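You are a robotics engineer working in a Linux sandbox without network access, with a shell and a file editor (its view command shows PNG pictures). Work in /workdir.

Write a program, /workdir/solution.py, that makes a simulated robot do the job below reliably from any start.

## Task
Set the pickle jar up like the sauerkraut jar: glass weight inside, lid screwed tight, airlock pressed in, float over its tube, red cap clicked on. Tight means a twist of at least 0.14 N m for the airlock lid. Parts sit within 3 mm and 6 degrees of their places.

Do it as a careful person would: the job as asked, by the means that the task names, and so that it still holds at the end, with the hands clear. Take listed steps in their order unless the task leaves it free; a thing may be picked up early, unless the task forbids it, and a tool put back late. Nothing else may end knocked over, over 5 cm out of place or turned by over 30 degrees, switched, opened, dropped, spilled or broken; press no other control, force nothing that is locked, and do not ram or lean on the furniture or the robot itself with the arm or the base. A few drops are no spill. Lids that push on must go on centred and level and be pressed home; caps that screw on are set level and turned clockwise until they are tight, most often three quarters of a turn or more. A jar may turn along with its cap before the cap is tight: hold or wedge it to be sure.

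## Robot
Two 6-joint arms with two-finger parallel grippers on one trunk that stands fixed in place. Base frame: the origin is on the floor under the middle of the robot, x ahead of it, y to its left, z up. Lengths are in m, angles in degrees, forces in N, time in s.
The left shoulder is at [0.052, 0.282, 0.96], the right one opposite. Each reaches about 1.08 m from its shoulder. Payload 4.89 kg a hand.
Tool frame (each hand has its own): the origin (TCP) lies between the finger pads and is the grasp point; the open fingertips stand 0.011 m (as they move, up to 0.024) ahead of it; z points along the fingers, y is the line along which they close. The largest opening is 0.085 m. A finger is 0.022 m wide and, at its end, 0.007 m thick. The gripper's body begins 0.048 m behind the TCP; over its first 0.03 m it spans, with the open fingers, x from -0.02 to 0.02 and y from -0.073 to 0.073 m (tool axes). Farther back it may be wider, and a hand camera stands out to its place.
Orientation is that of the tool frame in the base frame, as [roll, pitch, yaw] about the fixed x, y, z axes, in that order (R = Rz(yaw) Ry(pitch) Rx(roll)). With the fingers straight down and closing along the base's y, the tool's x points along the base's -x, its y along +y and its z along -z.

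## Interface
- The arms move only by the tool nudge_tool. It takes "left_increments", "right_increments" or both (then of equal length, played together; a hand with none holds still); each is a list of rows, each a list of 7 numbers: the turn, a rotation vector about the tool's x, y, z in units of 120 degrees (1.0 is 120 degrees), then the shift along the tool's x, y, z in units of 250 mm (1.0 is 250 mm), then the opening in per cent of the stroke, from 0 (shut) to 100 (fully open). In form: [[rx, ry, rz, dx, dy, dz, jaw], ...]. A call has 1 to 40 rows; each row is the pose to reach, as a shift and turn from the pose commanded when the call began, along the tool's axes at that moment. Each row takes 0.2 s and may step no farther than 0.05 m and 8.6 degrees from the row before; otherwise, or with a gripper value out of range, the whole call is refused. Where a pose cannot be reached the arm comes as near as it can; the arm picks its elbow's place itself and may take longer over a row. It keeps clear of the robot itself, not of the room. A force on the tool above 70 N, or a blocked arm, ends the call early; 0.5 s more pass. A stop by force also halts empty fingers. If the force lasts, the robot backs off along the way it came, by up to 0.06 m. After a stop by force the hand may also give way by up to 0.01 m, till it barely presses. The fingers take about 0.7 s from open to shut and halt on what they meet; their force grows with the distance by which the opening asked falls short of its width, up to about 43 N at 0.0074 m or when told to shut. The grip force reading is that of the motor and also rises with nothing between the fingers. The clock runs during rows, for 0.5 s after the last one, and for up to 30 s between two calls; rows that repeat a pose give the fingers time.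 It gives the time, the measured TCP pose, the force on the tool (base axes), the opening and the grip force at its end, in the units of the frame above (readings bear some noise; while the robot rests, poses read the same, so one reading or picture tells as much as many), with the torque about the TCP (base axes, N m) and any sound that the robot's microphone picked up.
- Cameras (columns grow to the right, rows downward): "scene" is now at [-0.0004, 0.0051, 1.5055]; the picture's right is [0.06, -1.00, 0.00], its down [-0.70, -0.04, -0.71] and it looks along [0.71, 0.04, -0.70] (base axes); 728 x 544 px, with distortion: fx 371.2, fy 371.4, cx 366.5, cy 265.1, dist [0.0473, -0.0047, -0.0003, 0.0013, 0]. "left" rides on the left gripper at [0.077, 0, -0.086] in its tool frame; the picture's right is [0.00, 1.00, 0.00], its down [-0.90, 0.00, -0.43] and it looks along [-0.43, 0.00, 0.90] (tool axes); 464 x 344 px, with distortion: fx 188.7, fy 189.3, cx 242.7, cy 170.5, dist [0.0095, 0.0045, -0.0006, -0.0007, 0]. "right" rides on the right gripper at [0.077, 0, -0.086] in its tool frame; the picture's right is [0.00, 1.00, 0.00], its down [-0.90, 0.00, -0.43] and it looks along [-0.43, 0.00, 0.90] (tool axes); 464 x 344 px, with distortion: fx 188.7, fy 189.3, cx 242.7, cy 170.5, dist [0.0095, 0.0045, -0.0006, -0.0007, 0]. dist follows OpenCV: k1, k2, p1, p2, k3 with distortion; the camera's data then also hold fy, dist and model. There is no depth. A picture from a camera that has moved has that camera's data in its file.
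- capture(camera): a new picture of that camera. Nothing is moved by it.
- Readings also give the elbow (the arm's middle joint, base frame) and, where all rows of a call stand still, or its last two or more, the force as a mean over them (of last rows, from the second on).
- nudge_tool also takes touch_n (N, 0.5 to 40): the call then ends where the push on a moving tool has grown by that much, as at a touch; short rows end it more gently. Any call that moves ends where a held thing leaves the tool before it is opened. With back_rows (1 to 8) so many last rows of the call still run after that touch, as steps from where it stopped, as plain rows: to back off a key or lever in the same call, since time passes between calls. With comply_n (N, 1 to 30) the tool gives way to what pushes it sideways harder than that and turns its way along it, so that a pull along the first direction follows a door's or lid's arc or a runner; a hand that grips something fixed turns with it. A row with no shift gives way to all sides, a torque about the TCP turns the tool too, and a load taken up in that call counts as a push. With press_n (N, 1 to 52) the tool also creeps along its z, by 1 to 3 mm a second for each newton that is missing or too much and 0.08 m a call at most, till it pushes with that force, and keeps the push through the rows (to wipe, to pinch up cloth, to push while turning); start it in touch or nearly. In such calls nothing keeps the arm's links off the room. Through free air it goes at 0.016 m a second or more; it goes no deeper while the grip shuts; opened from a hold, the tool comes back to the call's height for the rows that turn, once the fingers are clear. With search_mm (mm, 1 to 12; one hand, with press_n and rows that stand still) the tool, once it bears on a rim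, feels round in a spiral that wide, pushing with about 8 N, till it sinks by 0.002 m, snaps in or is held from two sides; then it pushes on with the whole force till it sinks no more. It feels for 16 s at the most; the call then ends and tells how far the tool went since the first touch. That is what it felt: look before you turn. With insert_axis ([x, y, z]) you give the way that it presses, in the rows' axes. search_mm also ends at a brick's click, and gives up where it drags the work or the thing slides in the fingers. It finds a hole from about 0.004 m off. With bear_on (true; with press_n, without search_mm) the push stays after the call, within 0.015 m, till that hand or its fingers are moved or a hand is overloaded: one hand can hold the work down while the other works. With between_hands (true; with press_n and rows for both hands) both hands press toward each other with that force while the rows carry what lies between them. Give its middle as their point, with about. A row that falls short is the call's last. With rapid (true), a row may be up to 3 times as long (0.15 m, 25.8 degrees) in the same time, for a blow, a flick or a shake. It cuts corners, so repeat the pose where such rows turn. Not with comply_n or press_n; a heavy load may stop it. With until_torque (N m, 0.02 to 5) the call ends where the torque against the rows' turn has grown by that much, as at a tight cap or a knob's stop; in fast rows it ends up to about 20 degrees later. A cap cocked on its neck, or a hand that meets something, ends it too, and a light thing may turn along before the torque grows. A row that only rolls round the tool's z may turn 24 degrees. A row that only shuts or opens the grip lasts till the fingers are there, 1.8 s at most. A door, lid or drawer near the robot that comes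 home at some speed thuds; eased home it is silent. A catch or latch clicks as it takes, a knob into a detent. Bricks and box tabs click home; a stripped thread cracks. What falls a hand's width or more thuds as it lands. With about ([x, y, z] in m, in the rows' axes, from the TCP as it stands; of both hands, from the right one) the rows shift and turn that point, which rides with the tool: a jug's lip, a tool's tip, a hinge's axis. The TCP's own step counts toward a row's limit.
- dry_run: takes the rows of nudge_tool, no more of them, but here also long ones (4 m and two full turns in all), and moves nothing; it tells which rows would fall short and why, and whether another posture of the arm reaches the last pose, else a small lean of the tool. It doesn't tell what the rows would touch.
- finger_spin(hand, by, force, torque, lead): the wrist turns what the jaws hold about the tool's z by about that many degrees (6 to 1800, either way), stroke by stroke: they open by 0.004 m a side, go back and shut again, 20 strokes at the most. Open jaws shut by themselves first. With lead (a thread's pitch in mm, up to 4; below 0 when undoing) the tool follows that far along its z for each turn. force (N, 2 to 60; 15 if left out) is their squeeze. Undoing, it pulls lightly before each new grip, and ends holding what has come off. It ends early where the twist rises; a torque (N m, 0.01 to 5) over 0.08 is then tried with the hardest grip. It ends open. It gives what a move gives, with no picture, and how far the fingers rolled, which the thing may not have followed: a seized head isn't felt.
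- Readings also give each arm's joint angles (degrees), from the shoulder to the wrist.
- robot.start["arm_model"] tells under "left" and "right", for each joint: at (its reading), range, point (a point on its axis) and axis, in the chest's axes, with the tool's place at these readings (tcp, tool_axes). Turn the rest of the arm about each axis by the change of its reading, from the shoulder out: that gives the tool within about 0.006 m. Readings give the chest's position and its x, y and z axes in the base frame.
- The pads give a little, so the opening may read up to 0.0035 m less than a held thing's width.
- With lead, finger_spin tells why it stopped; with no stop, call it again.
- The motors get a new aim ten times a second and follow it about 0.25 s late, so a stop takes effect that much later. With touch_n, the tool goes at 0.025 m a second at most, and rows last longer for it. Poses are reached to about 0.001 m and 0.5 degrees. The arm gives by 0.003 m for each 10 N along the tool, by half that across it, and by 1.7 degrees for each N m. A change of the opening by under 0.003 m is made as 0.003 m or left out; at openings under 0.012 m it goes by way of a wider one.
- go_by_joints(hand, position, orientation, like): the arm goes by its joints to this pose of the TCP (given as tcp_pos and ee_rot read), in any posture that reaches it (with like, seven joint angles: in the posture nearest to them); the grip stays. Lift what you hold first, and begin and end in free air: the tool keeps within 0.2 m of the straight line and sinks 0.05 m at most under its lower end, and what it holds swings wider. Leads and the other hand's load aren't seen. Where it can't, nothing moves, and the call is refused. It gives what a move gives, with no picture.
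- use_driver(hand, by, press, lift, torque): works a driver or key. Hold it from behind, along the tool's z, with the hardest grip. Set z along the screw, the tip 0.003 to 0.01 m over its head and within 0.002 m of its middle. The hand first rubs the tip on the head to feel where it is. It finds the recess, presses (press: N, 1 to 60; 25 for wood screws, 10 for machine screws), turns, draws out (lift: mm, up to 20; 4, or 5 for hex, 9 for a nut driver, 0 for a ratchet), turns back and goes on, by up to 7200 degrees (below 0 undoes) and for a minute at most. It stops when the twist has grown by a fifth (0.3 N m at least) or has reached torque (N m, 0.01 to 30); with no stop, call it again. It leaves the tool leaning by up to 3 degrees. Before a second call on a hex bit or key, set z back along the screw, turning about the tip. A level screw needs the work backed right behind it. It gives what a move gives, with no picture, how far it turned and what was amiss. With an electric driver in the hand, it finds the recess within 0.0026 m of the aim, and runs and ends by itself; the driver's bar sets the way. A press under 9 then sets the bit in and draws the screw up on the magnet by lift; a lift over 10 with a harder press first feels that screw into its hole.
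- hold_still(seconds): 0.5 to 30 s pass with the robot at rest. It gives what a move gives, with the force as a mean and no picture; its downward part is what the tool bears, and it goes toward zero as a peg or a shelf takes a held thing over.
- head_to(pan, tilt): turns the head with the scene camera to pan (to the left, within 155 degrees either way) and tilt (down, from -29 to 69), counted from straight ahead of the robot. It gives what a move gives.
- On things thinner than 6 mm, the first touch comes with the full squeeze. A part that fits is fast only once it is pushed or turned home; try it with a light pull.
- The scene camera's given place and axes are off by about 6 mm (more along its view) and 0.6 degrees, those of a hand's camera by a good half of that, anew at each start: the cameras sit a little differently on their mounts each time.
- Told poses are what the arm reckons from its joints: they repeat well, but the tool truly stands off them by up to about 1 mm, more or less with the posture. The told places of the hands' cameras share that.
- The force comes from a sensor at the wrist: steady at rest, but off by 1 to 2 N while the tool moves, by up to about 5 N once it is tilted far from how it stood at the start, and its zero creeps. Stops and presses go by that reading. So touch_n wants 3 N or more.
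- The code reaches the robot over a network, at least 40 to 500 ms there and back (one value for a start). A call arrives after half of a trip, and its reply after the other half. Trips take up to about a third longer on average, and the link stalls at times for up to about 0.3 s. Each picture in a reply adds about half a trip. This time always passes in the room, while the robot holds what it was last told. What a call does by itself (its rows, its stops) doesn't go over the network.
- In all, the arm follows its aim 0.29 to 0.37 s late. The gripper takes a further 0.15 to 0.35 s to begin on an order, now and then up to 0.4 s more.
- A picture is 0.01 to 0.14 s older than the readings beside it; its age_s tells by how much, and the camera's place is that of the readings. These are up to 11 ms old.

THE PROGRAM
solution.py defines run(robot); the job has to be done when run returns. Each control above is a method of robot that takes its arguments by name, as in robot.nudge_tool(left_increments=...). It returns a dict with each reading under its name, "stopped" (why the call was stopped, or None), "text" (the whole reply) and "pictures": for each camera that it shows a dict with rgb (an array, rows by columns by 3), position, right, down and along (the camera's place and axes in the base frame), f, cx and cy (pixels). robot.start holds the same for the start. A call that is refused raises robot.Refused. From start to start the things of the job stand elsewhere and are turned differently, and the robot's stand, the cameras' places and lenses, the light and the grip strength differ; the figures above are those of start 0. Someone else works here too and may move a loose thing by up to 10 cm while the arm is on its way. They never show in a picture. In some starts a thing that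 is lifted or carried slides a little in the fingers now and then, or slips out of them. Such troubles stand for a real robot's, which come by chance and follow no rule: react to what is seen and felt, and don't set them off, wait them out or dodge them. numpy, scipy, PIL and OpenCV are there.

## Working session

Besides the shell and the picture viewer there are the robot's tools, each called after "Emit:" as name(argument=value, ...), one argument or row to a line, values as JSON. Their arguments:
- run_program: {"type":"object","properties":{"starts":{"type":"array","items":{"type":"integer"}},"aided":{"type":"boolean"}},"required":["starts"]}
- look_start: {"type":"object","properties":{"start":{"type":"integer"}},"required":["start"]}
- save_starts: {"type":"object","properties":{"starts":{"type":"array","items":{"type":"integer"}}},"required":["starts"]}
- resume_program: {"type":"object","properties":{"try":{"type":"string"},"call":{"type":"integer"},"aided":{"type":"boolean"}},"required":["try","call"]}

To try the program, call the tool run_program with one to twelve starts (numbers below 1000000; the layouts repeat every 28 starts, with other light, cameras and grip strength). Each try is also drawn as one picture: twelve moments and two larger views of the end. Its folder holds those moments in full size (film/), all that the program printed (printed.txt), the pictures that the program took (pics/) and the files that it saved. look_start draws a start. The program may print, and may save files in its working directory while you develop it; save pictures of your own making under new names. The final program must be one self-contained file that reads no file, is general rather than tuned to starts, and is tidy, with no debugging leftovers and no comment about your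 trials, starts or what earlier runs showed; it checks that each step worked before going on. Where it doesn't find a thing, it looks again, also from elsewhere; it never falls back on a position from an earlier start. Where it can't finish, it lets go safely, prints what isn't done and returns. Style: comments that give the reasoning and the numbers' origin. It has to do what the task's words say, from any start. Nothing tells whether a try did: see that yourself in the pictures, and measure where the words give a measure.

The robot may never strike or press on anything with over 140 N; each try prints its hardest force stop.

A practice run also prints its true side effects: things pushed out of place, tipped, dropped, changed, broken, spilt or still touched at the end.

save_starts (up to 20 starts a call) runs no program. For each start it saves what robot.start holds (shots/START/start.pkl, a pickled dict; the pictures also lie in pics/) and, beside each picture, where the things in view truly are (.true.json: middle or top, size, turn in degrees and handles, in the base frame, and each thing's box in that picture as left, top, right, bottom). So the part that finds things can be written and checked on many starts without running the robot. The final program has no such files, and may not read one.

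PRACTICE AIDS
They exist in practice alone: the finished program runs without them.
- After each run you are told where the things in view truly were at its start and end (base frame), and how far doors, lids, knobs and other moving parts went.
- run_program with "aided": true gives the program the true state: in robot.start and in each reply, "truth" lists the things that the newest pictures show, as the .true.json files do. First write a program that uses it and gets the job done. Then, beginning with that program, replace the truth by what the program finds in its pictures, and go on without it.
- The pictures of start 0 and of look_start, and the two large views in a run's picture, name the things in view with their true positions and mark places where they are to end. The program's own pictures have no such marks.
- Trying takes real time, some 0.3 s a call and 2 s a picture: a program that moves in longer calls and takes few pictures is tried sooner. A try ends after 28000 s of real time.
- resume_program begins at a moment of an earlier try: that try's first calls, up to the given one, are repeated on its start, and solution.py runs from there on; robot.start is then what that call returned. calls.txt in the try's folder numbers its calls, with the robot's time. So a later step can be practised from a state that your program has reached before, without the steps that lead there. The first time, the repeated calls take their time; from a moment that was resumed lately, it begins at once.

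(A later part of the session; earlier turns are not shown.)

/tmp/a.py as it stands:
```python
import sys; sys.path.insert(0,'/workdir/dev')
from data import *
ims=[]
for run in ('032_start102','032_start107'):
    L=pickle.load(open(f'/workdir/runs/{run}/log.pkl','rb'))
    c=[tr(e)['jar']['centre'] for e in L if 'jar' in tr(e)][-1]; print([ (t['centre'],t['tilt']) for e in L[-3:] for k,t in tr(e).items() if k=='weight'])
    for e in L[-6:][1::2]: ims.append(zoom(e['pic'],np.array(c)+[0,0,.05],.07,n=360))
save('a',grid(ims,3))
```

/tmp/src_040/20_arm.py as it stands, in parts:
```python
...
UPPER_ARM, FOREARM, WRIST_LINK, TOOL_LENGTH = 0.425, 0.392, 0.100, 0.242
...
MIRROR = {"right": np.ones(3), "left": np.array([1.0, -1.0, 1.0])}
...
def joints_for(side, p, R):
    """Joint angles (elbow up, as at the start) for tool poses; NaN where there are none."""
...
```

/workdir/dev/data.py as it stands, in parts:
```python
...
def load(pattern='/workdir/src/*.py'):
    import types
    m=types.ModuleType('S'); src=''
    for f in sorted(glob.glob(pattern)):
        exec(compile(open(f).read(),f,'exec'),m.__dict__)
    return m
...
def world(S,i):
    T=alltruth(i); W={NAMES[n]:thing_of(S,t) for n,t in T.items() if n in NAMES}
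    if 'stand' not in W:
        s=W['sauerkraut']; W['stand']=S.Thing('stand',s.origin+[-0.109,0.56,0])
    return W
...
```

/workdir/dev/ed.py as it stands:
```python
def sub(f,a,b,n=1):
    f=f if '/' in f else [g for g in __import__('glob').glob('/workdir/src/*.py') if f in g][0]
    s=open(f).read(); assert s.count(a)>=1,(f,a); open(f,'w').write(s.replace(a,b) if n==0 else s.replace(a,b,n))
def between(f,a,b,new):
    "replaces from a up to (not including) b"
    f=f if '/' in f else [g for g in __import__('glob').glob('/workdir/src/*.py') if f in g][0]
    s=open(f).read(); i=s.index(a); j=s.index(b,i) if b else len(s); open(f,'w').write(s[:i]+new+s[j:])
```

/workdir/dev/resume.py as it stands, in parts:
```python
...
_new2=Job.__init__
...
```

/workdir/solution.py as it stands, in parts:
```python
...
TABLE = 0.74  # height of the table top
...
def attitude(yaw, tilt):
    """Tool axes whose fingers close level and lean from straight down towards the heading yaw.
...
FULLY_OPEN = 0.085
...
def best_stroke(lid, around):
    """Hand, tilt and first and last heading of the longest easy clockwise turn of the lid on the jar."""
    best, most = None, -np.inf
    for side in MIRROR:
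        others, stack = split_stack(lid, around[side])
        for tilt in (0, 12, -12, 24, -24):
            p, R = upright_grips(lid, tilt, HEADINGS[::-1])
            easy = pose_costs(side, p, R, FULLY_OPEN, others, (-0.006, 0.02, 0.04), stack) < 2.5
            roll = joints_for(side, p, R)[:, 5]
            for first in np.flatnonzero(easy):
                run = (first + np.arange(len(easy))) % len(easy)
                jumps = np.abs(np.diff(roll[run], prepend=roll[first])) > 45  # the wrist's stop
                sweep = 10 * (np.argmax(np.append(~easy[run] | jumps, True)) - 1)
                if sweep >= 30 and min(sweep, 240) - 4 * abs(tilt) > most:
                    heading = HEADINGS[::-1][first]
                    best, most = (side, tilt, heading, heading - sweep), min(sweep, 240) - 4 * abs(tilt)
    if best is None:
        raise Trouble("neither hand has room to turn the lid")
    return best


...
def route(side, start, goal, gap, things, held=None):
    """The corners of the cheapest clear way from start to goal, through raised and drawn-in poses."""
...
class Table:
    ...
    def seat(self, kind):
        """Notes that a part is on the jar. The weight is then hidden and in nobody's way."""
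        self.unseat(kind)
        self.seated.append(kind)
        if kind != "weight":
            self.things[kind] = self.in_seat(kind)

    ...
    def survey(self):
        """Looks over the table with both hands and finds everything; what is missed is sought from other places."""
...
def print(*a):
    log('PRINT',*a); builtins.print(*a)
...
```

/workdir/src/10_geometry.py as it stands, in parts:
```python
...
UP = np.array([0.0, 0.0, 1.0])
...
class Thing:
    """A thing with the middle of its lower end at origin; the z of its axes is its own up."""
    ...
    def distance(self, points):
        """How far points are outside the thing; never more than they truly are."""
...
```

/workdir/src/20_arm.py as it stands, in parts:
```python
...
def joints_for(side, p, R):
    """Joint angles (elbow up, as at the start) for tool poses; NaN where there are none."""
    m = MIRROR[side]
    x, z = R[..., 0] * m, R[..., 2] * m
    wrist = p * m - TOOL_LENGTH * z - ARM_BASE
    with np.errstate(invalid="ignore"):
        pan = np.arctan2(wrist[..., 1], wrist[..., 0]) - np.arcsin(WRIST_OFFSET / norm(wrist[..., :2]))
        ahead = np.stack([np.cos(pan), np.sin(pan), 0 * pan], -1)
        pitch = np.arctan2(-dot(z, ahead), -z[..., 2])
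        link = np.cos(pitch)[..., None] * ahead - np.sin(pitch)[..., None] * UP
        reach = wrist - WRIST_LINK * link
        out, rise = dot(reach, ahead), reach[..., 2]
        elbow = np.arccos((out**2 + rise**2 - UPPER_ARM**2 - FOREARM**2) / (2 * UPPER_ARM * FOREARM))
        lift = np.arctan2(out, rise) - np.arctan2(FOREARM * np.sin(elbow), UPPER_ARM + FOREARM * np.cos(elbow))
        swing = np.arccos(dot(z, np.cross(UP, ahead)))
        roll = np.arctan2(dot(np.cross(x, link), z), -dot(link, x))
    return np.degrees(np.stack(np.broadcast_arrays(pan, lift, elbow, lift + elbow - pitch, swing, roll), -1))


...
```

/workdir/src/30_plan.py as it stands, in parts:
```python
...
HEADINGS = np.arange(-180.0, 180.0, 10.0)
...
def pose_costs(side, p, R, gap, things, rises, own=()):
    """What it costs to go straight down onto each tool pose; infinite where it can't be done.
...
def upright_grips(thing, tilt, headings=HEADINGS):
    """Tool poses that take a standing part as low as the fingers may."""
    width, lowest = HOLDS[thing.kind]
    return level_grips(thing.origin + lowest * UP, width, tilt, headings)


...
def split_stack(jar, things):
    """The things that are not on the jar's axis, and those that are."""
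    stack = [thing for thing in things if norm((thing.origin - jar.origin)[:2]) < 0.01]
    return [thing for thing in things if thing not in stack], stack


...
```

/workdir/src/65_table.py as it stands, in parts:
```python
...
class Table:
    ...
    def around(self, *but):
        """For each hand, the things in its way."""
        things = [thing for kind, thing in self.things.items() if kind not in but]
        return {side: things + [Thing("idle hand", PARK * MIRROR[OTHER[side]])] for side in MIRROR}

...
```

Emit:
run_program(
  starts=[136,138,144,145,146,147,148,149,150,151,152,153],
  aided=true,
)

```text
start 136: the program ran to its end; ended at 574 s after 263 calls; force stops 0; side effects: none; picture: runs/042_start136/film.png
truly, at the start (base frame, m): pickle jar middle [0.723, -0.058, 0.803], turned -138.0 degrees; glass weight middle [0.841, 0.106, 0.754], turned -111.0 degrees; airlock float middle [0.833, 0.267, 0.763], turned 69.0 degrees; airlock lid middle [0.687, 0.104, 0.757], turned -77.0 degrees; airlock middle [0.884, -0.021, 0.757], turned -2.0 degrees; airlock cap middle [0.844, 0.202, 0.746], turned 42.0 degrees
truly, at the end (base frame, m): pickle jar middle [0.73, -0.056, 0.803], turned -174.0 degrees; glass weight middle [0.73, -0.057, 0.848], turned -168.0 degrees; airlock float middle [0.729, -0.057, 0.913], turned 22.0 degrees; airlock lid middle [0.73, -0.056, 0.869], turned 155.0 degrees; airlock middle [0.73, -0.056, 0.911], turned 152.0 degrees; airlock cap middle [0.73, -0.056, 0.951], turned 22.0 degrees
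The lid is tight: it resists a twist of 0.24 N m.
The pickle jar is set up.

start 138: the program ran to its end; ended at 637 s after 309 calls; force stops 0; side effects: none; picture: runs/042_start138/film.png
truly, at the start (base frame, m): pickle jar middle [0.74, 0.141, 0.803], turned 133.0 degrees; glass weight middle [0.635, 0.281, 0.754], turned 137.0 degrees; airlock float middle [0.891, 0.026, 0.763], turned 62.0 degrees; airlock lid middle [0.966, 0.231, 0.757], turned 72.0 degrees; airlock middle [0.62, -0.037, 0.757], turned -105.0 degrees; airlock cap middle [0.794, 0.291, 0.746], turned 57.0 degrees
truly, at the end (base frame, m): pickle jar middle [0.734, 0.14, 0.803], turned 115.0 degrees; glass weight middle [0.734, 0.14, 0.848], turned 107.0 degrees; airlock float middle [0.734, 0.142, 0.913], turned 70.0 degrees; airlock lid middle [0.734, 0.14, 0.869], turned -106.0 degrees; airlock middle [0.734, 0.14, 0.911], turned -155.0 degrees; airlock cap middle [0.734, 0.14, 0.951], turned 44.0 degrees
Setting the weight: the weight left the fingers.
The lid is tight: it resists a twist of 0.26 N m.
The pickle jar is set up.

start 144: the program ran to its end; ended at 480 s after 239 calls; force stops 0; side effects: none; picture: runs/042_start144/film.png
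truly, at the start (base frame, m): pickle jar middle [0.767, 0.078, 0.803], turned -38.0 degrees; glass weight middle [0.996, 0.096, 0.754], turned -162.0 degrees; airlock float middle [0.814, -0.062, 0.763], turned 106.0 degrees; airlock lid middle [0.792, -0.143, 0.757], turned -6.0 degrees; airlock middle [0.867, -0.22, 0.757], turned -3.0 degrees; airlock cap middle [0.973, -0.058, 0.746], turned -9.0 degrees; drying block middle [0.89, -0.15, 0.754], turned -90.0 degrees; chew tower leaflet middle [0.981, 0.43, 0.873], turned 90.0 degrees
truly, at the end (base frame, m): pickle jar middle [0.773, 0.08, 0.803], turned -79.0 degrees; glass weight middle [0.774, 0.08, 0.848], turned 147.0 degrees; airlock float middle [0.773, 0.08, 0.913], turned 113.0 degrees; airlock lid middle [0.773, 0.08, 0.869], turned -116.0 degrees; airlock middle [0.773, 0.08, 0.911], turned -140.0 degrees; airlock cap middle [0.773, 0.08, 0.951], turned 1.0 degrees
The lid is tight: it resists a twist of 0.23 N m.
The pickle jar is set up.

start 145: the program ran to its end; ended at 465 s after 248 calls; force stops 0; side effects: none; picture: runs/042_start145/film.png
truly, at the start (base frame, m): pickle jar middle [0.78, 0.018, 0.803], turned 100.0 degrees; glass weight middle [0.879, 0.182, 0.754], turned 98.0 degrees; airlock float middle [0.739, 0.099, 0.763], turned 2.0 degrees; airlock lid middle [0.753, 0.313, 0.757], turned 73.0 degrees; airlock middle [0.982, -0.057, 0.757], turned 61.0 degrees; airlock cap middle [0.733, -0.094, 0.746], turned 49.0 degrees
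truly, at the end (base frame, m): pickle jar middle [0.769, 0.02, 0.803], turned 77.0 degrees; glass weight middle [0.77, 0.019, 0.848], turned 63.0 degrees; airlock float middle [0.769, 0.021, 0.913], turned 18.0 degrees; airlock lid middle [0.769, 0.02, 0.869], turned -55.0 degrees; airlock middle [0.769, 0.02, 0.911], turned -158.0 degrees; airlock cap middle [0.769, 0.02, 0.951], turned 9.0 degrees
The lid is tight: it resists a twist of 0.25 N m.
The pickle jar is set up.

start 146: the program ran to its end; ended at 628 s after 327 calls; force stops 0; side effects: none; picture: runs/042_start146/film.png
truly, at the start (base frame, m): pickle jar middle [0.946, 0.24, 0.803], turned -171.0 degrees; glass weight middle [0.776, 0.437, 0.754], turned -133.0 degrees; airlock float middle [0.762, -0.024, 0.763], turned 167.0 degrees; airlock lid middle [0.778, 0.267, 0.757], turned 107.0 degrees; airlock middle [0.724, 0.085, 0.757], turned 98.0 degrees; airlock cap middle [0.969, 0.087, 0.746], turned -162.0 degrees
truly, at the end (base frame, m): pickle jar middle [0.946, 0.242, 0.803], turned 179.0 degrees; glass weight middle [0.947, 0.242, 0.848], turned -152.0 degrees; airlock float middle [0.947, 0.241, 0.913], turned -166.0 degrees; airlock lid middle [0.946, 0.242, 0.869], turned 4.0 degrees; airlock middle [0.946, 0.242, 0.911], turned -179.0 degrees; airlock cap middle [0.946, 0.242, 0.951], turned -172.0 degrees
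Setting the lid: the lid left the fingers.
The lid is tight: it resists a twist of 0.25 N m.
The pickle jar is set up.

start 147: the program ran to its end; ended at 544 s after 265 calls; force stops 0; side effects: none; picture: runs/042_start147/film.png
truly, at the start (base frame, m): pickle jar middle [0.876, 0.075, 0.803], turned 175.0 degrees; glass weight middle [0.588, 0.085, 0.754], turned -164.0 degrees; airlock float middle [0.653, 0.083, 0.763], turned 61.0 degrees; airlock lid middle [0.812, 0.25, 0.757], turned 106.0 degrees; airlock middle [0.554, -0.071, 0.757], turned 40.0 degrees; airlock cap middle [0.753, 0.082, 0.746], turned -166.0 degrees; chew tower leaflet middle [0.831, 0.53, 0.873], turned 90.0 degrees; drying block middle [0.74, -0.05, 0.754], turned -90.0 degrees
truly, at the end (base frame, m): pickle jar middle [0.874, 0.075, 0.803], turned 170.0 degrees; glass weight middle [0.875, 0.075, 0.848], turned -159.0 degrees; airlock float middle [0.875, 0.075, 0.913], turned 57.0 degrees; airlock lid middle [0.874, 0.075, 0.869], turned -24.0 degrees; airlock middle [0.874, 0.075, 0.911], turned -158.0 degrees; airlock cap middle [0.874, 0.075, 0.951], turned -167.0 degrees
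The lid is tight: it resists a twist of 0.26 N m.
The pickle jar is set up.

start 148: the program ran to its end; ended at 476 s after 268 calls; force stops 0; side effects: none; picture: runs/042_start148/film.png
truly, at the start (base frame, m): pickle jar middle [0.811, 0.17, 0.803], turned -172.0 degrees; glass weight middle [0.897, 0.273, 0.754], turned -180.0 degrees; airlock float middle [0.734, 0.196, 0.763], turned -57.0 degrees; airlock lid middle [0.758, 0.285, 0.757], turned -152.0 degrees; airlock middle [0.611, 0.122, 0.757], turned -166.0 degrees; airlock cap middle [0.711, 0.09, 0.746], turned 178.0 degrees; drying block middle [0.79, 0.05, 0.754], turned -90.0 degrees
truly, at the end (base frame, m): pickle jar middle [0.809, 0.169, 0.803], turned 169.0 degrees; glass weight middle [0.81, 0.168, 0.848], turned -168.0 degrees; airlock float middle [0.809, 0.169, 0.913], turned -77.0 degrees; airlock lid middle [0.809, 0.169, 0.869], turned 22.0 degrees; airlock middle [0.809, 0.169, 0.911], turned 170.0 degrees; airlock cap middle [0.809, 0.169, 0.951], turned 158.0 degrees
The lid is tight: it resists a twist of 0.32 N m.
The pickle jar is set up.

start 149: the program ran to its end; ended at 512 s after 260 calls; force stops 0; side effects: none; picture: runs/042_start149/film.png
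truly, at the start (base frame, m): pickle jar middle [0.638, 0.051, 0.803], turned -126.0 degrees; glass weight middle [0.48, -0.024, 0.754], turned 124.0 degrees; airlock float middle [0.73, -0.094, 0.763], turned 144.0 degrees; airlock lid middle [0.657, 0.217, 0.757], turned 69.0 degrees; airlock middle [0.44, 0.074, 0.757], turned -72.0 degrees; airlock cap middle [0.475, 0.099, 0.746], turned 107.0 degrees; sauerkraut jar middle [0.714, -0.191, 0.849], turned -135.0 degrees; drying block middle [0.559, -0.064, 0.754], turned -135.0 degrees
truly, at the end (base frame, m): pickle jar middle [0.635, 0.055, 0.803], turned -133.0 degrees; glass weight middle [0.636, 0.054, 0.848], turned 127.0 degrees; airlock float middle [0.634, 0.055, 0.913], turned 115.0 degrees; airlock lid middle [0.635, 0.055, 0.869], turned -35.0 degrees; airlock middle [0.635, 0.055, 0.911], turned 29.0 degrees; airlock cap middle [0.635, 0.055, 0.951], turned 108.0 degrees
The lid is tight: it resists a twist of 0.24 N m.
The pickle jar is set up.

start 150: the program ran to its end; ended at 482 s after 291 calls; force stops 0; side effects: none; picture: runs/042_start150/film.png
truly, at the start (base frame, m): pickle jar middle [0.859, 0.151, 0.803], turned 34.0 degrees; glass weight middle [0.963, 0.288, 0.754], turned 79.0 degrees; airlock float middle [0.76, -0.052, 0.763], turned 112.0 degrees; airlock lid middle [0.81, 0.286, 0.757], turned -35.0 degrees; airlock middle [0.982, 0.189, 0.757], turned 123.0 degrees; airlock cap middle [0.749, 0.015, 0.746], turned 105.0 degrees; drying block middle [0.89, 0.0, 0.754], turned -90.0 degrees
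truly, at the end (base frame, m): pickle jar middle [0.858, 0.151, 0.803], turned 24.0 degrees; glass weight middle [0.858, 0.151, 0.848], turned 28.0 degrees; airlock float middle [0.858, 0.151, 0.913], turned 136.0 degrees; airlock lid middle [0.858, 0.151, 0.869], turned -145.0 degrees; airlock middle [0.858, 0.151, 0.911], turned 179.0 degrees; airlock cap middle [0.858, 0.151, 0.951], turned 115.0 degrees
The lid is tight: it resists a twist of 0.26 N m.
The pickle jar is set up.

start 151: the program ran to its end; ended at 498 s after 267 calls; force stops 0; side effects: none; picture: runs/042_start151/film.png
truly, at the start (base frame, m): pickle jar middle [0.675, -0.028, 0.803], turned -20.0 degrees; glass weight middle [0.681, 0.237, 0.754], turned 118.0 degrees; airlock float middle [0.791, 0.287, 0.763], turned -102.0 degrees; airlock lid middle [0.808, 0.16, 0.757], turned -54.0 degrees; airlock middle [0.705, 0.091, 0.757], turned 113.0 degrees; airlock cap middle [0.856, 0.262, 0.746], turned 30.0 degrees; drying block middle [0.84, 0.0, 0.754], turned -90.0 degrees; chew tower leaflet middle [0.931, 0.58, 0.873], turned 90.0 degrees
truly, at the end (base frame, m): pickle jar middle [0.668, -0.028, 0.803], turned -61.0 degrees; glass weight middle [0.668, -0.029, 0.848], turned 46.0 degrees; airlock float middle [0.668, -0.028, 0.913], turned -133.0 degrees; airlock lid middle [0.668, -0.028, 0.869], turned 155.0 degrees; airlock middle [0.668, -0.028, 0.911], turned 153.0 degrees; airlock cap middle [0.668, -0.028, 0.951], turned 0.0 degrees
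The lid is tight: it resists a twist of 0.25 N m.
The pickle jar is set up.

start 152: the program ran to its end; ended at 441 s after 243 calls; force stops 0; side effects: none; picture: runs/042_start152/film.png
truly, at the start (base frame, m): pickle jar middle [0.857, 0.072, 0.803], turned -29.0 degrees; glass weight middle [0.829, 0.216, 0.754], turned -145.0 degrees; airlock float middle [0.699, 0.082, 0.763], turned -85.0 degrees; airlock lid middle [0.729, 0.208, 0.757], turned -76.0 degrees; airlock middle [0.658, -0.03, 0.757], turned -174.0 degrees; airlock cap middle [0.943, -0.109, 0.746], turned -139.0 degrees; drying block middle [0.84, -0.05, 0.754], turned -90.0 degrees
truly, at the end (base frame, m): pickle jar middle [0.856, 0.074, 0.803], turned -32.0 degrees; glass weight middle [0.856, 0.075, 0.848], turned -158.0 degrees; airlock float middle [0.855, 0.076, 0.913], turned -83.0 degrees; airlock lid middle [0.856, 0.074, 0.869], turned -176.0 degrees; airlock middle [0.856, 0.074, 0.911], turned -159.0 degrees; airlock cap middle [0.856, 0.074, 0.951], turned -119.0 degrees
The lid is tight: it resists a twist of 0.24 N m.
The pickle jar is set up.

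start 153: the program ran to its end; ended at 305 s after 136 calls; force stops 0; side effects: none; picture: runs/042_start153/film.png
truly, at the start (base frame, m): pickle jar middle [0.774, 0.133, 0.803], turned 162.0 degrees; glass weight middle [0.652, 0.188, 0.754], turned 78.0 degrees; airlock float middle [0.704, 0.032, 0.763], turned 28.0 degrees; airlock lid middle [0.622, -0.062, 0.757], turned 142.0 degrees; airlock middle [0.872, -0.044, 0.757], turned -16.0 degrees; airlock cap middle [0.775, -0.009, 0.746], turned -123.0 degrees; chew tower leaflet middle [0.881, 0.43, 0.873], turned 90.0 degrees
truly, at the end (base frame, m): pickle jar middle [0.771, 0.136, 0.803], turned 154.0 degrees; glass weight middle [0.772, 0.136, 0.848], turned 70.0 degrees; airlock float middle [0.704, 0.032, 0.763], turned 28.0 degrees; airlock lid middle [0.771, 0.136, 0.869], turned 92.0 degrees; airlock middle [0.872, -0.044, 0.757], turned -16.0 degrees; airlock cap middle [0.775, -0.009, 0.746], turned -123.0 degrees; drying block middle [0.839, -0.101, 0.754], turned -90.0 degrees; chew tower leaflet middle [0.881, 0.43, 0.873], turned 90.0 degrees; sauerkraut jar middle [0.99, -0.13, 0.849], turned -90.0 degrees
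The lid is tight: it resists a twist of 0.24 N m.
Setting the airlock: the hand can't reach there.
Setting the airlock: the hand can't reach there.
Setting the airlock: the hand can't reach there.
Setting the airlock: the hand can't reach there.
Setting the airlock: the hand can't reach there.
Setting the airlock: the hand can't reach there.
Setting the airlock: the hand can't reach there.
Setting the airlock: the hand can't reach there.
Clearing the hands: the hand can't reach there.
Clearing the hands: the hand can't reach there.
Not done: airlock pressed in, float over its tube, red cap clicked on.
```

```bash
cd /workdir && tail -22 runs/042_start153/out.txt | cut -c1-200; tail -5 runs/042_start153/calls.txt; cat dev/data.py | head -60; for s in 136 144 151; do echo $s; grep turn runs/042_start$s/out.txt | cut -c1-120; done
```

```text
[253] look jar (0.4978 0.6661)
[253]   ERR jar+ (-0.9 1.8) 
[268] gripped lid right tilt -0 w 0.074
[271] turn 310 0.03757 10.7 0.1136 (0.3521 0.398) (2.3 2) (-0.187 -0.06805)
[275] turn 370 0.02879 11.8 0.1127 (1.799 0.3236) (1.1 -1.5) (-0.3959 -0.3171)
[277] turn 390 0.03973 12.6 0.1124 (2.095 0.02746) (1.6 0.5) (-0.6524 -0.2632)
[279] turn 410 0.0192 10.8 0.1124 (1.687 -0.5125) (4.3 -0.1) (-0.6225 0.09121)
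[280] turn 430 0.0877 13.4 0.1122 (1.199 -0.1076) (-2.8 -3.1) (-0.3401 0.363)
[282] turn 450 0.2403 11.4 0.112 (-0.3604 1.473) (-2.2 1.5) (-0.1607 0.3207)
[289] PRINT The lid is tight: it resists a twist of 0.24 N m.
[305] PRINT Setting the airlock: the hand can't reach there.
[305] PRINT Setting the airlock: the hand can't reach there.
[305] PRINT Setting the airlock: the hand can't reach there.
[305] PRINT Setting the airlock: the hand can't reach there.
[305] PRINT Setting the airlock: the hand can't reach there.
[305] PRINT Setting the airlock: the hand can't reach there.
[305] PRINT Setting the airlock: the hand can't reach there.
[305] PRINT Setting the airlock: the hand can't reach there.
[305] PRINT Clearing the hands: the hand can't reach there.
[305] PRINT Clearing the hands: the hand can't reach there.
[305] PRINT Not done: airlock pressed in, float over its tube, red cap clicked on.
[305] END cpu 46
132 284.0 s nudge_tool
133 285.6 s nudge_tool
134 287.5 s nudge_tool
135 289.1 s nudge_tool
136 305.2 s nudge_tool
import pickle,glob,sys,numpy as np
sys.path.insert(0,'/workdir/dev')
from tools import *
def survey(i):
    f=[g for g in glob.glob(f'/workdir/runs/*_start{i}/log.pkl') if g.split('/')[-2][:3] in('009','010','011','012')][0]
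    return pickle.load(open(f,'rb'))
def alltruth(i):
    T=truth(i)
    for e in survey(i):
        for t in e['truth'] or []: T[t['name']]=t
    return T
def load(pattern='/workdir/src/*.py'):
    import types
    m=types.ModuleType('S'); src=''
    for f in sorted(glob.glob(pattern)):
        exec(compile(open(f).read(),f,'exec'),m.__dict__)
    return m
NAMES={'pickle jar':'jar','glass weight':'weight','airlock lid':'lid','airlock':'airlock','airlock float':'float','airlock cap':'cap','drying block':'block','sauerkraut jar':'sauerkraut','chew tower leaflet':'stand'}
def thing_of(S,t):
    k=NAMES[t['name']]; c=np.array(t['centre']); yaw=t['yaw']; Rz=S.spin([0,0,yaw])
    if k=='stand': return S.Thing(k,[c[0],c[1],0.74],S.spin([0,0,yaw-90]))
    if k=='airlock' and t['tilt']>60:
        ax=-Rz[:,0]; c[2]=0.7575
        return S.Thing(k,c-0.043*ax,S.frame(ax,S.UP))
    return S.Thing(k,[c[0],c[1],t['foot_top_z'][0]],Rz)
def world(S,i):
    T=alltruth(i); W={NAMES[n]:thing_of(S,t) for n,t in T.items() if n in NAMES}
    if 'stand' not in W:
        s=W['sauerkraut']; W['stand']=S.Thing('stand',s.origin+[-0.109,0.56,0])
    return W
def logs(pat='02[01]'):
    for f in sorted(glob.glob(f'/workdir/runs/{pat}_start*/log.pkl')):
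        yield f.split('/')[-2],pickle.load(open(f,'rb'))
def tr(e): return {NAMES[t['name']]:t for t in e['truth'] or [] if t['name'] in NAMES}
class FakeHand:
    def __init__(s,S,e):
        p,R,s.gap=e['poses'][e['cam']]; s.side=e['cam']; s.held=None
        s.told_mount=S.camera_of(e['pic']).seen_from(p,R); s.mount=S.Thing('camera',s.told_mount.origin,s.told_mount.axes)
def views(S,L,hands=None):
    hands={} if hands is None else hands; out=[]
    for e in L:
        if e['cam']=='scene': continue
        h=hands.setdefault(e['cam'],None) or FakeHand(S,e); hands[e['cam']]=h
        h.gap=e['poses'][e['cam']][2]; h.held=S.Thing(*e['held']) if e.get('held') else None
        v=S.View(h,e['pic']); v.e=e; v.tag=e['tag']; out.append(v)
    return out,hands
def draw(S,v,things,z=3,box=None,fingers=True,gamma=0.7):
    g=cv2.resize(((v.lens['rgb']/255.)**gamma*255).astype(np.uint8),None,fx=z,fy=z,interpolation=cv2.INTER_CUBIC)
    segs=[p.edges(v.camera.origin) for t in things for p in S.prisms(t)]
    if fingers: segs.append([v.p+q@v.R.T for q in S.finger_edges(v.gap)])
    for a,b in segs:
        for p,q in zip(a,b):
            n=max(1,int(np.linalg.norm(v.pixels(p)-v.pixels(q))/2.5))
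            for t in (np.arange(n)+.5)/n:
                x,y=((v.pixels(p+t*(q-p))+.5)*z-.5).round().astype(int)
                if 0<=x<g.shape[1] and 0<=y<g.shape[0]: g[y:y+2,x:x+2]=(0,255,255)
    if box is not None:
        c,w,h=box; x,y=(np.array(c)*z).astype(int); x=int(np.clip(x-w//2,0,g.shape[1]-w)); y=int(np.clip(y-h//2,0,g.shape[0]-h)); g=g[y:y+h,x:x+w]
    return g
def true_things(S,v):
136
[217] turn 60 0.03241 11.6 0.1163 (-0.09198 0.6727) (-4.3 -0.5) (-0.05946 -0.1275)
[220] turn 120 0.01182 10.2 0.1156 (-0.3635 1.653) (-1.1 3.7) (-0.1401 -0.01251)
[224] turn 180 0.05202 11 0.1151 (0.2313 2.239) (0.8 2.9) (0.1959 -0.03489)
[227] turn 240 0.02269 12.1 0.1146 (1.844 1.839) (3.2 2.4) (-0.146 -0.4755)
[231] turn 300 -0.01693 11.6 0.114 (2.72 0.2853) (4.2 -1.7) (-0.701 -0.05885)
[233] turn 320 0.05302 11.5 0.1138 (2.556 -0.512) (4.8 -2.2) (-0.7159 0.04618)
[281] turn 380 0.05939 12.1 0.1126 (-0.1936 -0.9942) (-2.8 -4.6) (-0.1947 0.2471)
[283] turn 400 0.04875 10.8 0.1124 (-0.9024 0.4364) (-4.3 -0.3) (-0.1993 -0.09879)
[285] turn 420 0.04868 10.9 0.1121 (-1.205 1.399) (-4.1 1.7) (-0.221 -0.02505)
[287] turn 440 0.0284 11.7 0.112 (-0.7268 2.23) (-4.6 3.1) (-0.2164 0.05169)
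[288] turn 460 0.1085 10.2 0.112 (1.38 2.372) (1 4.8) (-0.358 0.02246)
[290] turn 480 0.2391 12.3 0.1116 (1.927 0.6212) (2.4 1.5) (-0.4003 0.5339)
144
[208] turn 60 0.04152 10.5 0.1165 (0.04215 -0.3441) (-4.5 -4.4) (-0.009689 0.3144)
[211] turn 120 0.03999 10.8 0.116 (-0.3223 0.5568) (-4.1 -3.1) (-0.05055 -0.2166)
[215] turn 180 0.04039 11 0.1149 (-1.346 3.01) (-3.3 2.8) (-0.1794 0.1316)
[218] turn 240 0.03033 12.1 0.1144 (0.464 2.72) (1 4.1) (-0.175 -0.3841)
[222] turn 300 0.0405 11.4 0.1137 (1.761 0.7051) (4.5 -0.8) (-0.2296 0.1906)
[223] turn 310 0.03032 11.3 0.1136 (1.875 0.5174) (3.1 -0.2) (-0.2046 0.0874)
[265] turn 370 0.03944 9.6 0.1129 (-0.7433 -0.09801) (-1.2 -3.2) (-0.0599 -0.1273)
[267] turn 390 0.0386 9.7 0.1127 (-1.179 -0.0898) (-4.9 -3.6) (-0.0003473 -0.09948)
[269] turn 410 0.03884 10.4 0.1126 (-1.584 -0.1038) (-5.4 -3.2) (-0.03386 -0.09354)
[270] turn 430 0.03937 11.7 0.1124 (-1.919 0.2247) (-5.9 -3.4) (-3.928e-17 1.032e-17)
[272] turn 450 0.03929 9 0.1122 (-0.5881 1.365) (0.6 2.8) (-0.2221 -0.01294)
[274] turn 470 0.11 9.7 0.112 (0.4995 0.4053) (3.5 0.7) (-0.3916 -0.07047)
[276] turn 490 0.231 11 0.1118 (-0.1026 -0.058) (-0.9 -2.6) (-0.3755 0.1651)
151
[202] turn 60 0.04891 10.7 0.1161 (1.122 1.569) (2.4 3.6) (-0.2461 -0.196)
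[205] turn 120 0.02867 11.9 0.1157 (2.349 -0.3176) (4.4 -1.3) (-0.229 0.1914)
[208] turn 180 0.01843 11.4 0.1154 (1.98 -1.27) (2 -5) (-0.01072 0.5071)
[211] turn 240 0.03831 9.3 0.115 (-0.2603 -0.9025) (-2.5 -4.4) (0.6203 0.3317)
[215] turn 300 0.0385 12.7 0.1145 (-0.7776 0.1959) (-6 -2.9) (0.5727 -0.09211)
[216] turn 310 0.01873 10.4 0.1144 (-0.8574 0.1212) (-4.8 -2.4) (0.6123 -0.2654)
[259] turn 370 0.00951 10.8 0.113 (1.64 0.5412) (1 2.8) (-0.221 0.02505)
[261] turn 390 0.02949 11.5 0.1128 (1.92 0.1055) (2.3 1.2) (-0.2988 0.09844)
[262] turn 410 0.03917 10.6 0.1126 (2.826 0.1895) (4.5 0.5) (-0.1532 0.1613)
[264] turn 430 -0.0005093 11.1 0.1124 (2.883 -0.4795) (3.4 0.2) (-0.1524 0.1279)
[266] turn 450 0.1095 11.4 0.1122 (0.6607 -1.665) (-1.3 -4.5) (0.1222 0.1859)
[267] turn 470 0.2006 10.3 0.112 (0.1231 0.694) (-5.2 1.1) (0.178 0.1335)
[269] turn 490 0.2502 12.8 0.1118 (1.398 0.1143) (-1.2 1.1) (-0.06565 0.2125)
```

View /workdir/runs/042_start153/film.png

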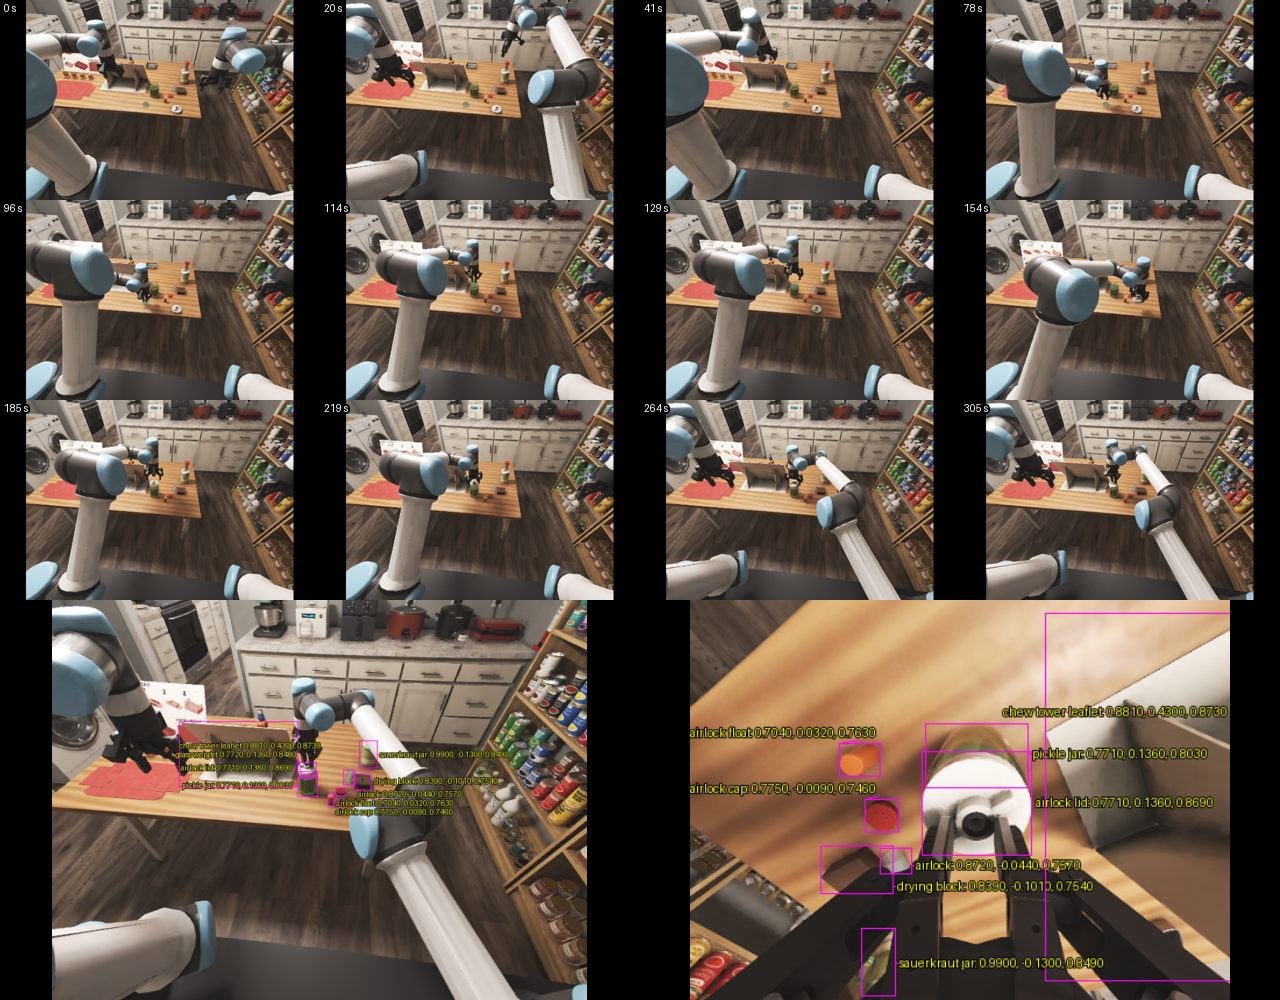

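```bash
cd /workdir && cat src/10_geometry.py src/20_arm.py > solution.py && cat >> solution.py <<'EOF'
def run(robot):
    r=robot.start
    for side in MIRROR:
        p=np.array(r[side+'_tcp_pos']); R=Rotation.from_euler('xyz',r[side+'_ee_rot'],degrees=True).as_matrix()
        print(side,p,r[side+'_ee_rot'],r[side+'_joint angles'],joints_for(side,p,R).round(1),joints_for(side,p-0.005*UP,R).round(1))
EOF
cat dev/resume.py; cat dev/t_plan.py | head -30
```

```text
# ---- development only: start from a resumed moment with some parts already seated
_sinit=Spy.__init__
def _resumed(s,r):
    _sinit(s,r); s.start.update(r.hold_still(seconds=0.5)); s.start['pictures']={c:r.capture(camera=c)['pictures'][c] for c in MIRROR}
Spy.__init__=_resumed
_new2=Job.__init__
def _seeded(self,robot):
    _new2(self,robot); self.seated=list(SEATED)
Job.__init__=_seeded
import sys,time; sys.path.insert(0,'dev')
from data import *
S=load('/workdir/src/[1-4]0_*.py')
for i in range(28):
    W=world(S,i); jar=W['jar']; line=f'{i:2d} '
    t0=time.time()
    for k in ('weight','lid','airlock','float','cap'):
        th=[t for n,t in W.items() if n!=k]; A={s:th for s in S.MIRROR}
        if k=='airlock':
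            g=S.best_transfer(W[k],jar,A)
            line+=f'| {k[:3]} '+(f'{g.side[0]} t{S.tilt_for(g.held):4.0f} o{(g.opening-g.width)*1000:2.0f} c{g.cost:4.1f} ' if g else 'NONE              ')
            if not g or g.cost>2.6:
                g=min((g for s in S.MIRROR for g in S.grips(W[k],s,th,False)),key=lambda g:g.cost)
                sk=W['sauerkraut']; X,Y=np.meshgrid(np.arange(-0.34,0.1,0.02),np.arange(-0.04,0.5,0.02))
                P=sk.origin+np.stack([X.ravel(),Y.ravel(),0*X.ravel()+0.017],-1)@(S.spin([0,0,-45 if i==9 else 0])).T
                clear=np.min([t.distance(P) for t in th],0)
                rank=-3*np.minimum(clear,0.11)+0.5*S.norm(P-W[k].middle)+3*np.maximum(P[:,0]-0.8,0)
                sp=[]
                for j in np.argsort(rank):
                    if clear[j]>0.06 and all(S.norm(P[j]-q)>0.08 for q in sp): sp.append(P[j])
                there,c=S.best_move(g,sp[:4],jar,A)
                line+=f'relay {g.side[0]} w{g.width} c{g.cost:.1f} -> {there.middle[:2].round(2) if there else None} turn {(there.heading-W[k].heading+180)%360-180 if there else 0:.0f} c{c:.1f}'
        W[k]=S.Thing(k,jar.origin+S.SEATS[k]*S.UP)
        if k=='lid': line+=str([x if isinstance(x,str) else int(x) for x in S.best_stroke(W[k],A)])
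    print(line,f'{time.time()-t0:.1f}s')
```

Emit:
resume_program(
  try="042_start153",
  call=136,
  aided=true,
)

```text
start 153: the program ran to its end; ended at 305 s after 0 calls; force stops 0; side effects: none; picture: runs/043_start153/film.png
truly, at the start (base frame, m): pickle jar middle [0.774, 0.133, 0.803], turned 162.0 degrees; glass weight middle [0.652, 0.188, 0.754], turned 78.0 degrees; airlock float middle [0.704, 0.032, 0.763], turned 28.0 degrees; airlock lid middle [0.622, -0.062, 0.757], turned 142.0 degrees; airlock middle [0.872, -0.044, 0.757], turned -16.0 degrees; airlock cap middle [0.775, -0.009, 0.746], turned -123.0 degrees; chew tower leaflet middle [0.881, 0.43, 0.873], turned 90.0 degrees
truly, at the end (base frame, m): pickle jar middle [0.771, 0.136, 0.803], turned 154.0 degrees; glass weight middle [0.772, 0.136, 0.848], turned 70.0 degrees; airlock float middle [0.704, 0.032, 0.763], turned 28.0 degrees; airlock lid middle [0.771, 0.136, 0.869], turned 92.0 degrees; airlock middle [0.872, -0.044, 0.757], turned -16.0 degrees; airlock cap middle [0.775, -0.009, 0.746], turned -123.0 degrees; drying block middle [0.839, -0.101, 0.754], turned -90.0 degrees; chew tower leaflet middle [0.881, 0.43, 0.873], turned 90.0 degrees; sauerkraut jar middle [0.99, -0.13, 0.849], turned -90.0 degrees
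right [0.773  0.1344 0.9089] [-179.5, 0.5, 149.9] [29.5, 74.9, 0.0, 3.3, 78.1, 90.7, 59.6] [29.5  nan  nan  nan 90.7 59.6] [29.5 73.9  6.  79.7 90.7 59.6]
left [0.4203 0.4203 1.1206] [-180.0, -0.2, 179.9] [-21.8, -21.6, 0.0, 110.4, 88.6, 90.1, -21.9] [-21.8 -21.6 110.5  88.7  90.1 -21.9] [-21.8 -21.6 111.2  89.4  90.1 -21.9]
```

```bash
cd /workdir && cat > /tmp/e4.py <<'EOF'
import sys; sys.path.insert(0,'/workdir/dev')
from ed import *
sub('arm','''    """Joint angles (elbow up, as at the start) for tool poses; NaN where there are none."""
''','''    """Joint angles (elbow up, as at the start) for tool poses; NaN where there are none.

    Past full stretch the elbow's angle runs on below zero, so that a way back can still be
    planned from a pose that the true arm just reaches and this model just misses.
    """
''')
sub('arm','''        elbow = np.arccos((out**2 + rise**2 - UPPER_ARM**2 - FOREARM**2) / (2 * UPPER_ARM * FOREARM))
''','''        spare = ((UPPER_ARM + FOREARM) ** 2 - out**2 - rise**2) / (2 * UPPER_ARM * FOREARM)
        elbow = np.sign(spare) * np.arccos(1 - abs(spare))
''')
EOF
python3 /tmp/e4.py; cat > dev/t_stroke.py <<'EOF'
import sys,time; sys.path.insert(0,'dev')
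from data import *
S=load('/workdir/src/[1-4]0_*.py')
def stroke(lid,around,minel):
    best,most=None,-np.inf
    for side in S.MIRROR:
        others,stack=S.split_stack(lid,around[side])
        for tilt in (0,12,-12,24,-24):
            p,R=S.upright_grips(lid,tilt,S.HEADINGS[::-1])
            q=S.joints_for(side,p+0.04*S.UP,R)
            easy=(S.pose_costs(side,p,R,S.FULLY_OPEN,others,(-0.006,0.02,0.04),stack)<2.5)&(q[:,2]>minel)
            roll=q[:,5]
            for first in np.flatnonzero(easy):
                run=(first+np.arange(len(easy)))%len(easy)
                jumps=np.abs(np.diff(roll[run],prepend=roll[first]))>45
                sweep=10*(np.argmax(np.append(~easy[run]|jumps,True))-1)
                if sweep>=30 and min(sweep,240)-4*abs(tilt)>most:
                    best,most=(side[0],tilt,int(sweep),int(q[run[:sweep//10+1],2].min())),min(sweep,240)-4*abs(tilt)
    return best
n=0;lost=0;none=0
for i in range(28):
    W=world(S,i); j0=W['jar'].origin; line=f'{i:2d}'
    for d in [(0,0)]+[(0.1*np.cos(a),0.1*np.sin(a)) for a in np.radians(np.arange(0,360,45))]:
        jar=S.Thing('jar',j0+[*d,0]); th=[t for k,t in W.items() if k not in('jar','lid','weight')]
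        if min(t.distance(jar.origin+[0,0,0.01]) for t in th)<0.05: continue
        lid=S.Thing('lid',jar.origin+0.117*S.UP); A={s:th+[jar,lid] for s in S.MIRROR}
        a,b=stroke(lid,A,-99),stroke(lid,A,18); n+=1; none+=a is None; lost+=(a is not None and b is None)
        if d==(0,0) or b is None or b[2]<90: line+=f' | {np.round(d,2)} {a} {b}'
    print(line)
print(n,none,lost)
EOF
python3 dev/t_stroke.py
```

```text
 0 | [0 0] ('l', 0, 330, 59) ('l', 0, 330, 59)
 1 | [0 0] ('r', 0, 320, 24) ('r', 0, 320, 24) | [0.1 0. ] ('r', 24, 80, 10) ('r', 24, 70, 19)
 2 | [0 0] ('l', 0, 330, 24) ('l', 0, 330, 24) | [0.1 0. ] ('l', 24, 80, 11) ('l', 24, 60, 21)
 3 | [0 0] ('l', 0, 330, 52) ('l', 0, 330, 52)
 4 | [0 0] ('r', 0, 310, 34) ('r', 0, 310, 34)
 5 | [0 0] ('r', 0, 310, 43) ('r', 0, 310, 43)
 6 | [0 0] ('l', 12, 160, 14) ('l', 12, 140, 22) | [0.1 0. ] None None | [0.07 0.07] ('l', 24, 80, 19) ('l', 24, 80, 19) | [ 0.07 -0.07] ('l', 24, 50, 15) ('l', 24, 30, 21)
 7 | [0 0] ('l', 0, 280, 23) ('l', 0, 280, 23) | [0.1 0. ] ('l', 24, 70, 12) ('l', 24, 60, 20)
 8 | [0 0] ('l', 0, 330, 59) ('l', 0, 330, 59)
 9 | [0 0] ('r', 0, 310, 71) ('r', 0, 310, 71)
10 | [0 0] ('l', 0, 340, 43) ('l', 0, 340, 43)
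11 | [0 0] ('r', 0, 310, 75) ('r', 0, 310, 75)
12 | [0 0] ('l', 0, 330, 32) ('l', 0, 330, 32) | [0.1 0. ] ('l', 24, 100, 13) ('l', 24, 80, 24)
13 | [0 0] ('l', 0, 250, 65) ('l', 0, 250, 65)
14 | [0 0] ('l', 0, 330, 14) ('l', 12, 160, 20) | [0.1 0. ] None None | [0.07 0.07] ('l', 12, 90, 8) ('l', 12, 60, 19)
15 | [0 0] ('r', 0, 300, 42) ('r', 0, 300, 42)
16 | [0 0] ('l', 0, 330, 14) ('l', 12, 160, 19) | [0.1 0. ] None None | [0.07 0.07] ('l', 12, 60, 8) None
17 | [0 0] ('l', 0, 330, 96) ('l', 0, 330, 96)
18 | [0 0] ('l', 0, 340, 42) ('l', 0, 340, 42) | [0.07 0.07] ('l', 24, 30, 13) None
19 | [0 0] ('r', 0, 300, 45) ('r', 0, 300, 45)
20 | [0 0] ('r', 0, 320, 78) ('r', 0, 320, 78)
21 | [0 0] ('r', 0, 300, 21) ('r', 0, 300, 21)
22 | [0 0] ('l', 0, 330, 57) ('l', 0, 330, 57)
23 | [0 0] ('l', 0, 330, 23) ('l', 0, 330, 23) | [0.1 0. ] ('l', 24, 80, 9) ('l', 24, 60, 20) | [ 0.07 -0.07] ('l', 24, 80, 5) ('l', 24, 60, 19)
24 | [0 0] ('r', 0, 320, 69) ('r', 0, 320, 69)
25 | [0 0] ('l', 0, 330, 69) ('l', 0, 330, 69)
26 | [0 0] ('r', 0, 310, 26) ('r', 0, 310, 26)
27 | [0 0] ('l', 0, 330, 12) ('l', 12, 160, 20) | [0.1 0. ] ('l', 24, 30, 7) None
172 3 3
```

```bash
cd /workdir && cat > /tmp/e5.py <<'EOF'
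import sys; sys.path.insert(0,'/workdir/dev')
from ed import *
sub('plan','''            easy = pose_costs(side, p, R, FULLY_OPEN, others, (-0.006, 0.02, 0.04), stack) < 2.5
            roll = joints_for(side, p, R)[:, 5]
''','''            _, _, elbow, _, _, roll = joints_for(side, p + 0.04 * UP, R).T
            easy = pose_costs(side, p, R, FULLY_OPEN, others, (-0.006, 0.02, 0.04), stack) < 2.5
            easy &= elbow > 10  # leaves 3 mm of reach for the jar to wander
''')
EOF
python3 /tmp/e5.py; sed -i 's/stroke(lid,A,18)/stroke(lid,A,10)/' dev/t_stroke.py; python3 dev/t_stroke.py | tail -1
python3 - <<'EOF'
import sys; sys.path.insert(0,'/workdir/dev')
from data import *
S=load()
W=world(S,13); jar=S.Thing('jar',[0.771,0.136,0.74]); W['jar']=jar; W['lid']=S.Thing('lid',jar.origin+0.112*S.UP); del W['weight']
p=np.array([0.773,0.1344,0.9089]); R=S.Rotation.from_euler('xyz',[-179.5,0.5,149.9],degrees=True).as_matrix()
print(S.joints_for('right',p,R))
for dp in ([0,0,0],[0.002,0.002,0]):
  for c in S.route('right',(p+dp,R),(S.PARK,S.attitude(0,0)),0.05,list(W.values())): print(dp,c[0],S.joints_for('right',*c).round())
print(S.best_stroke(W['lid'],{s:list(W.values()) for s in S.MIRROR}))
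EOF
cat src/*.py dev/trace.py dev/resume.py > solution.py; echo "SEATED=['weight','lid']" >> solution.py
```

```text
172 3 1
[29.5203 77.0704 -1.2575 75.6344 90.6842 59.6236]
[0, 0, 0] [0.7177 0.0914 1.0589] [29. 53. 23. 77. 91. 59.]
[0, 0, 0] [ 0.42 -0.42  1.12] [-22. -22. 111.  89.  90. -22.]
[0.002, 0.002, 0] [0.7198 0.0934 1.0589] [29. 54. 22. 76. 91. 59.]
[0.002, 0.002, 0] [ 0.42 -0.42  1.12] [-22. -22. 111.  89.  90. -22.]
('left', 0, np.float64(150.0), np.float64(-100.0))
```

Emit:
resume_program(
  try="042_start153",
  call=136,
  aided=true,
)

```text
start 153: the program ran to its end; ended at 356 s after 27 calls; force stops 0; side effects: none; picture: runs/044_start153/film.png
truly, at the start (base frame, m): pickle jar middle [0.774, 0.133, 0.803], turned 162.0 degrees; glass weight middle [0.652, 0.188, 0.754], turned 78.0 degrees; airlock float middle [0.704, 0.032, 0.763], turned 28.0 degrees; airlock lid middle [0.622, -0.062, 0.757], turned 142.0 degrees; airlock middle [0.872, -0.044, 0.757], turned -16.0 degrees; airlock cap middle [0.775, -0.009, 0.746], turned -123.0 degrees; chew tower leaflet middle [0.881, 0.43, 0.873], turned 90.0 degrees
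truly, at the end (base frame, m): pickle jar middle [0.771, 0.136, 0.803], turned 154.0 degrees; glass weight middle [0.772, 0.136, 0.848], turned 70.0 degrees; airlock float middle [0.704, 0.032, 0.763], turned 28.0 degrees; airlock lid middle [0.771, 0.136, 0.869], turned 92.0 degrees; airlock middle [0.872, -0.044, 0.757], turned -16.0 degrees; airlock cap middle [0.775, -0.009, 0.746], turned -123.0 degrees; chew tower leaflet middle [0.881, 0.43, 0.873], turned 90.0 degrees; knurled nut middle [1.15, 0.43, 0.898], turned 90.0 degrees; blue toy bead middle [1.15, 0.43, 0.87], turned 90.0 degrees; yellow toy flower middle [1.15, 0.43, 0.846], turned 90.0 degrees
CRASH Traceback (most recent call last):
  File "solution.py", line 1920, in run
    try: _run(Spy(robot))
         ~~~~^^^^^^^^^^^^
  File "solution.py", line 1854, in run
    while steps and job.carry_out(*steps[0][:2]):
                    ~~~~~~~~~~~~~^^^^^^^^^^^^^^^
  File "solution.py", line 1841, in carry_out
    step()
    ~~~~^^
  File "solution.py", line 1689, in put_lid
    self.screw_lid()
    ~~~~~~~~~~~~~~^^
  File "solution.py", line 1717, in screw_lid
    hand, sweep = self.grip_lid()
                  ~~~~~~~~~~~~~^^
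  File "solution.py", line 1694, in grip_lid
    side, tilt, first, last = best_stroke(self.things["lid"], self.around())
                                          ~~~~~~~~~~~^^^^^^^
KeyError: 'lid'
```

```bash
cd /workdir && python3 - <<'EOF'
import sys; sys.path.insert(0,'/workdir/dev')
from ed import *
sub('/workdir/dev/resume.py','''_new2(self,robot); self.seated=list(SEATED)''','''_new2(self,robot); self.things['jar']=Thing('jar',[*JAR,TABLE])
    for k in SEATED: self.seat(k)
    self.survey()''')
EOF
cat src/*.py dev/trace.py dev/resume.py > solution.py; echo "SEATED=['weight','lid']; JAR=(0.771,0.136)" >> solution.py
```

```text
(no output)
```

Emit:
resume_program(
  try="042_start153",
  call=136,
  aided=true,
)

```text
start 153: the program ran to its end; ended at 707 s after 183 calls; force stops 0; side effects: none; picture: runs/045_start153/film.png
truly, at the start (base frame, m): pickle jar middle [0.774, 0.133, 0.803], turned 162.0 degrees; glass weight middle [0.652, 0.188, 0.754], turned 78.0 degrees; airlock float middle [0.704, 0.032, 0.763], turned 28.0 degrees; airlock lid middle [0.622, -0.062, 0.757], turned 142.0 degrees; airlock middle [0.872, -0.044, 0.757], turned -16.0 degrees; airlock cap middle [0.775, -0.009, 0.746], turned -123.0 degrees; chew tower leaflet middle [0.881, 0.43, 0.873], turned 90.0 degrees
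truly, at the end (base frame, m): pickle jar middle [0.774, 0.14, 0.803], turned 103.0 degrees; glass weight middle [0.774, 0.139, 0.848], turned 19.0 degrees; airlock float middle [0.773, 0.141, 0.913], turned 15.0 degrees; airlock lid middle [0.774, 0.14, 0.869], turned 32.0 degrees; airlock middle [0.774, 0.14, 0.911], turned -162.0 degrees; airlock cap middle [0.774, 0.14, 0.951], turned -123.0 degrees
The lid is tight: it resists a twist of 0.30 N m.
The pickle jar is set up.
```

```bash
cd /workdir && cat src/*.py dev/trace.py > solution.py
```

```text
(no output)
```

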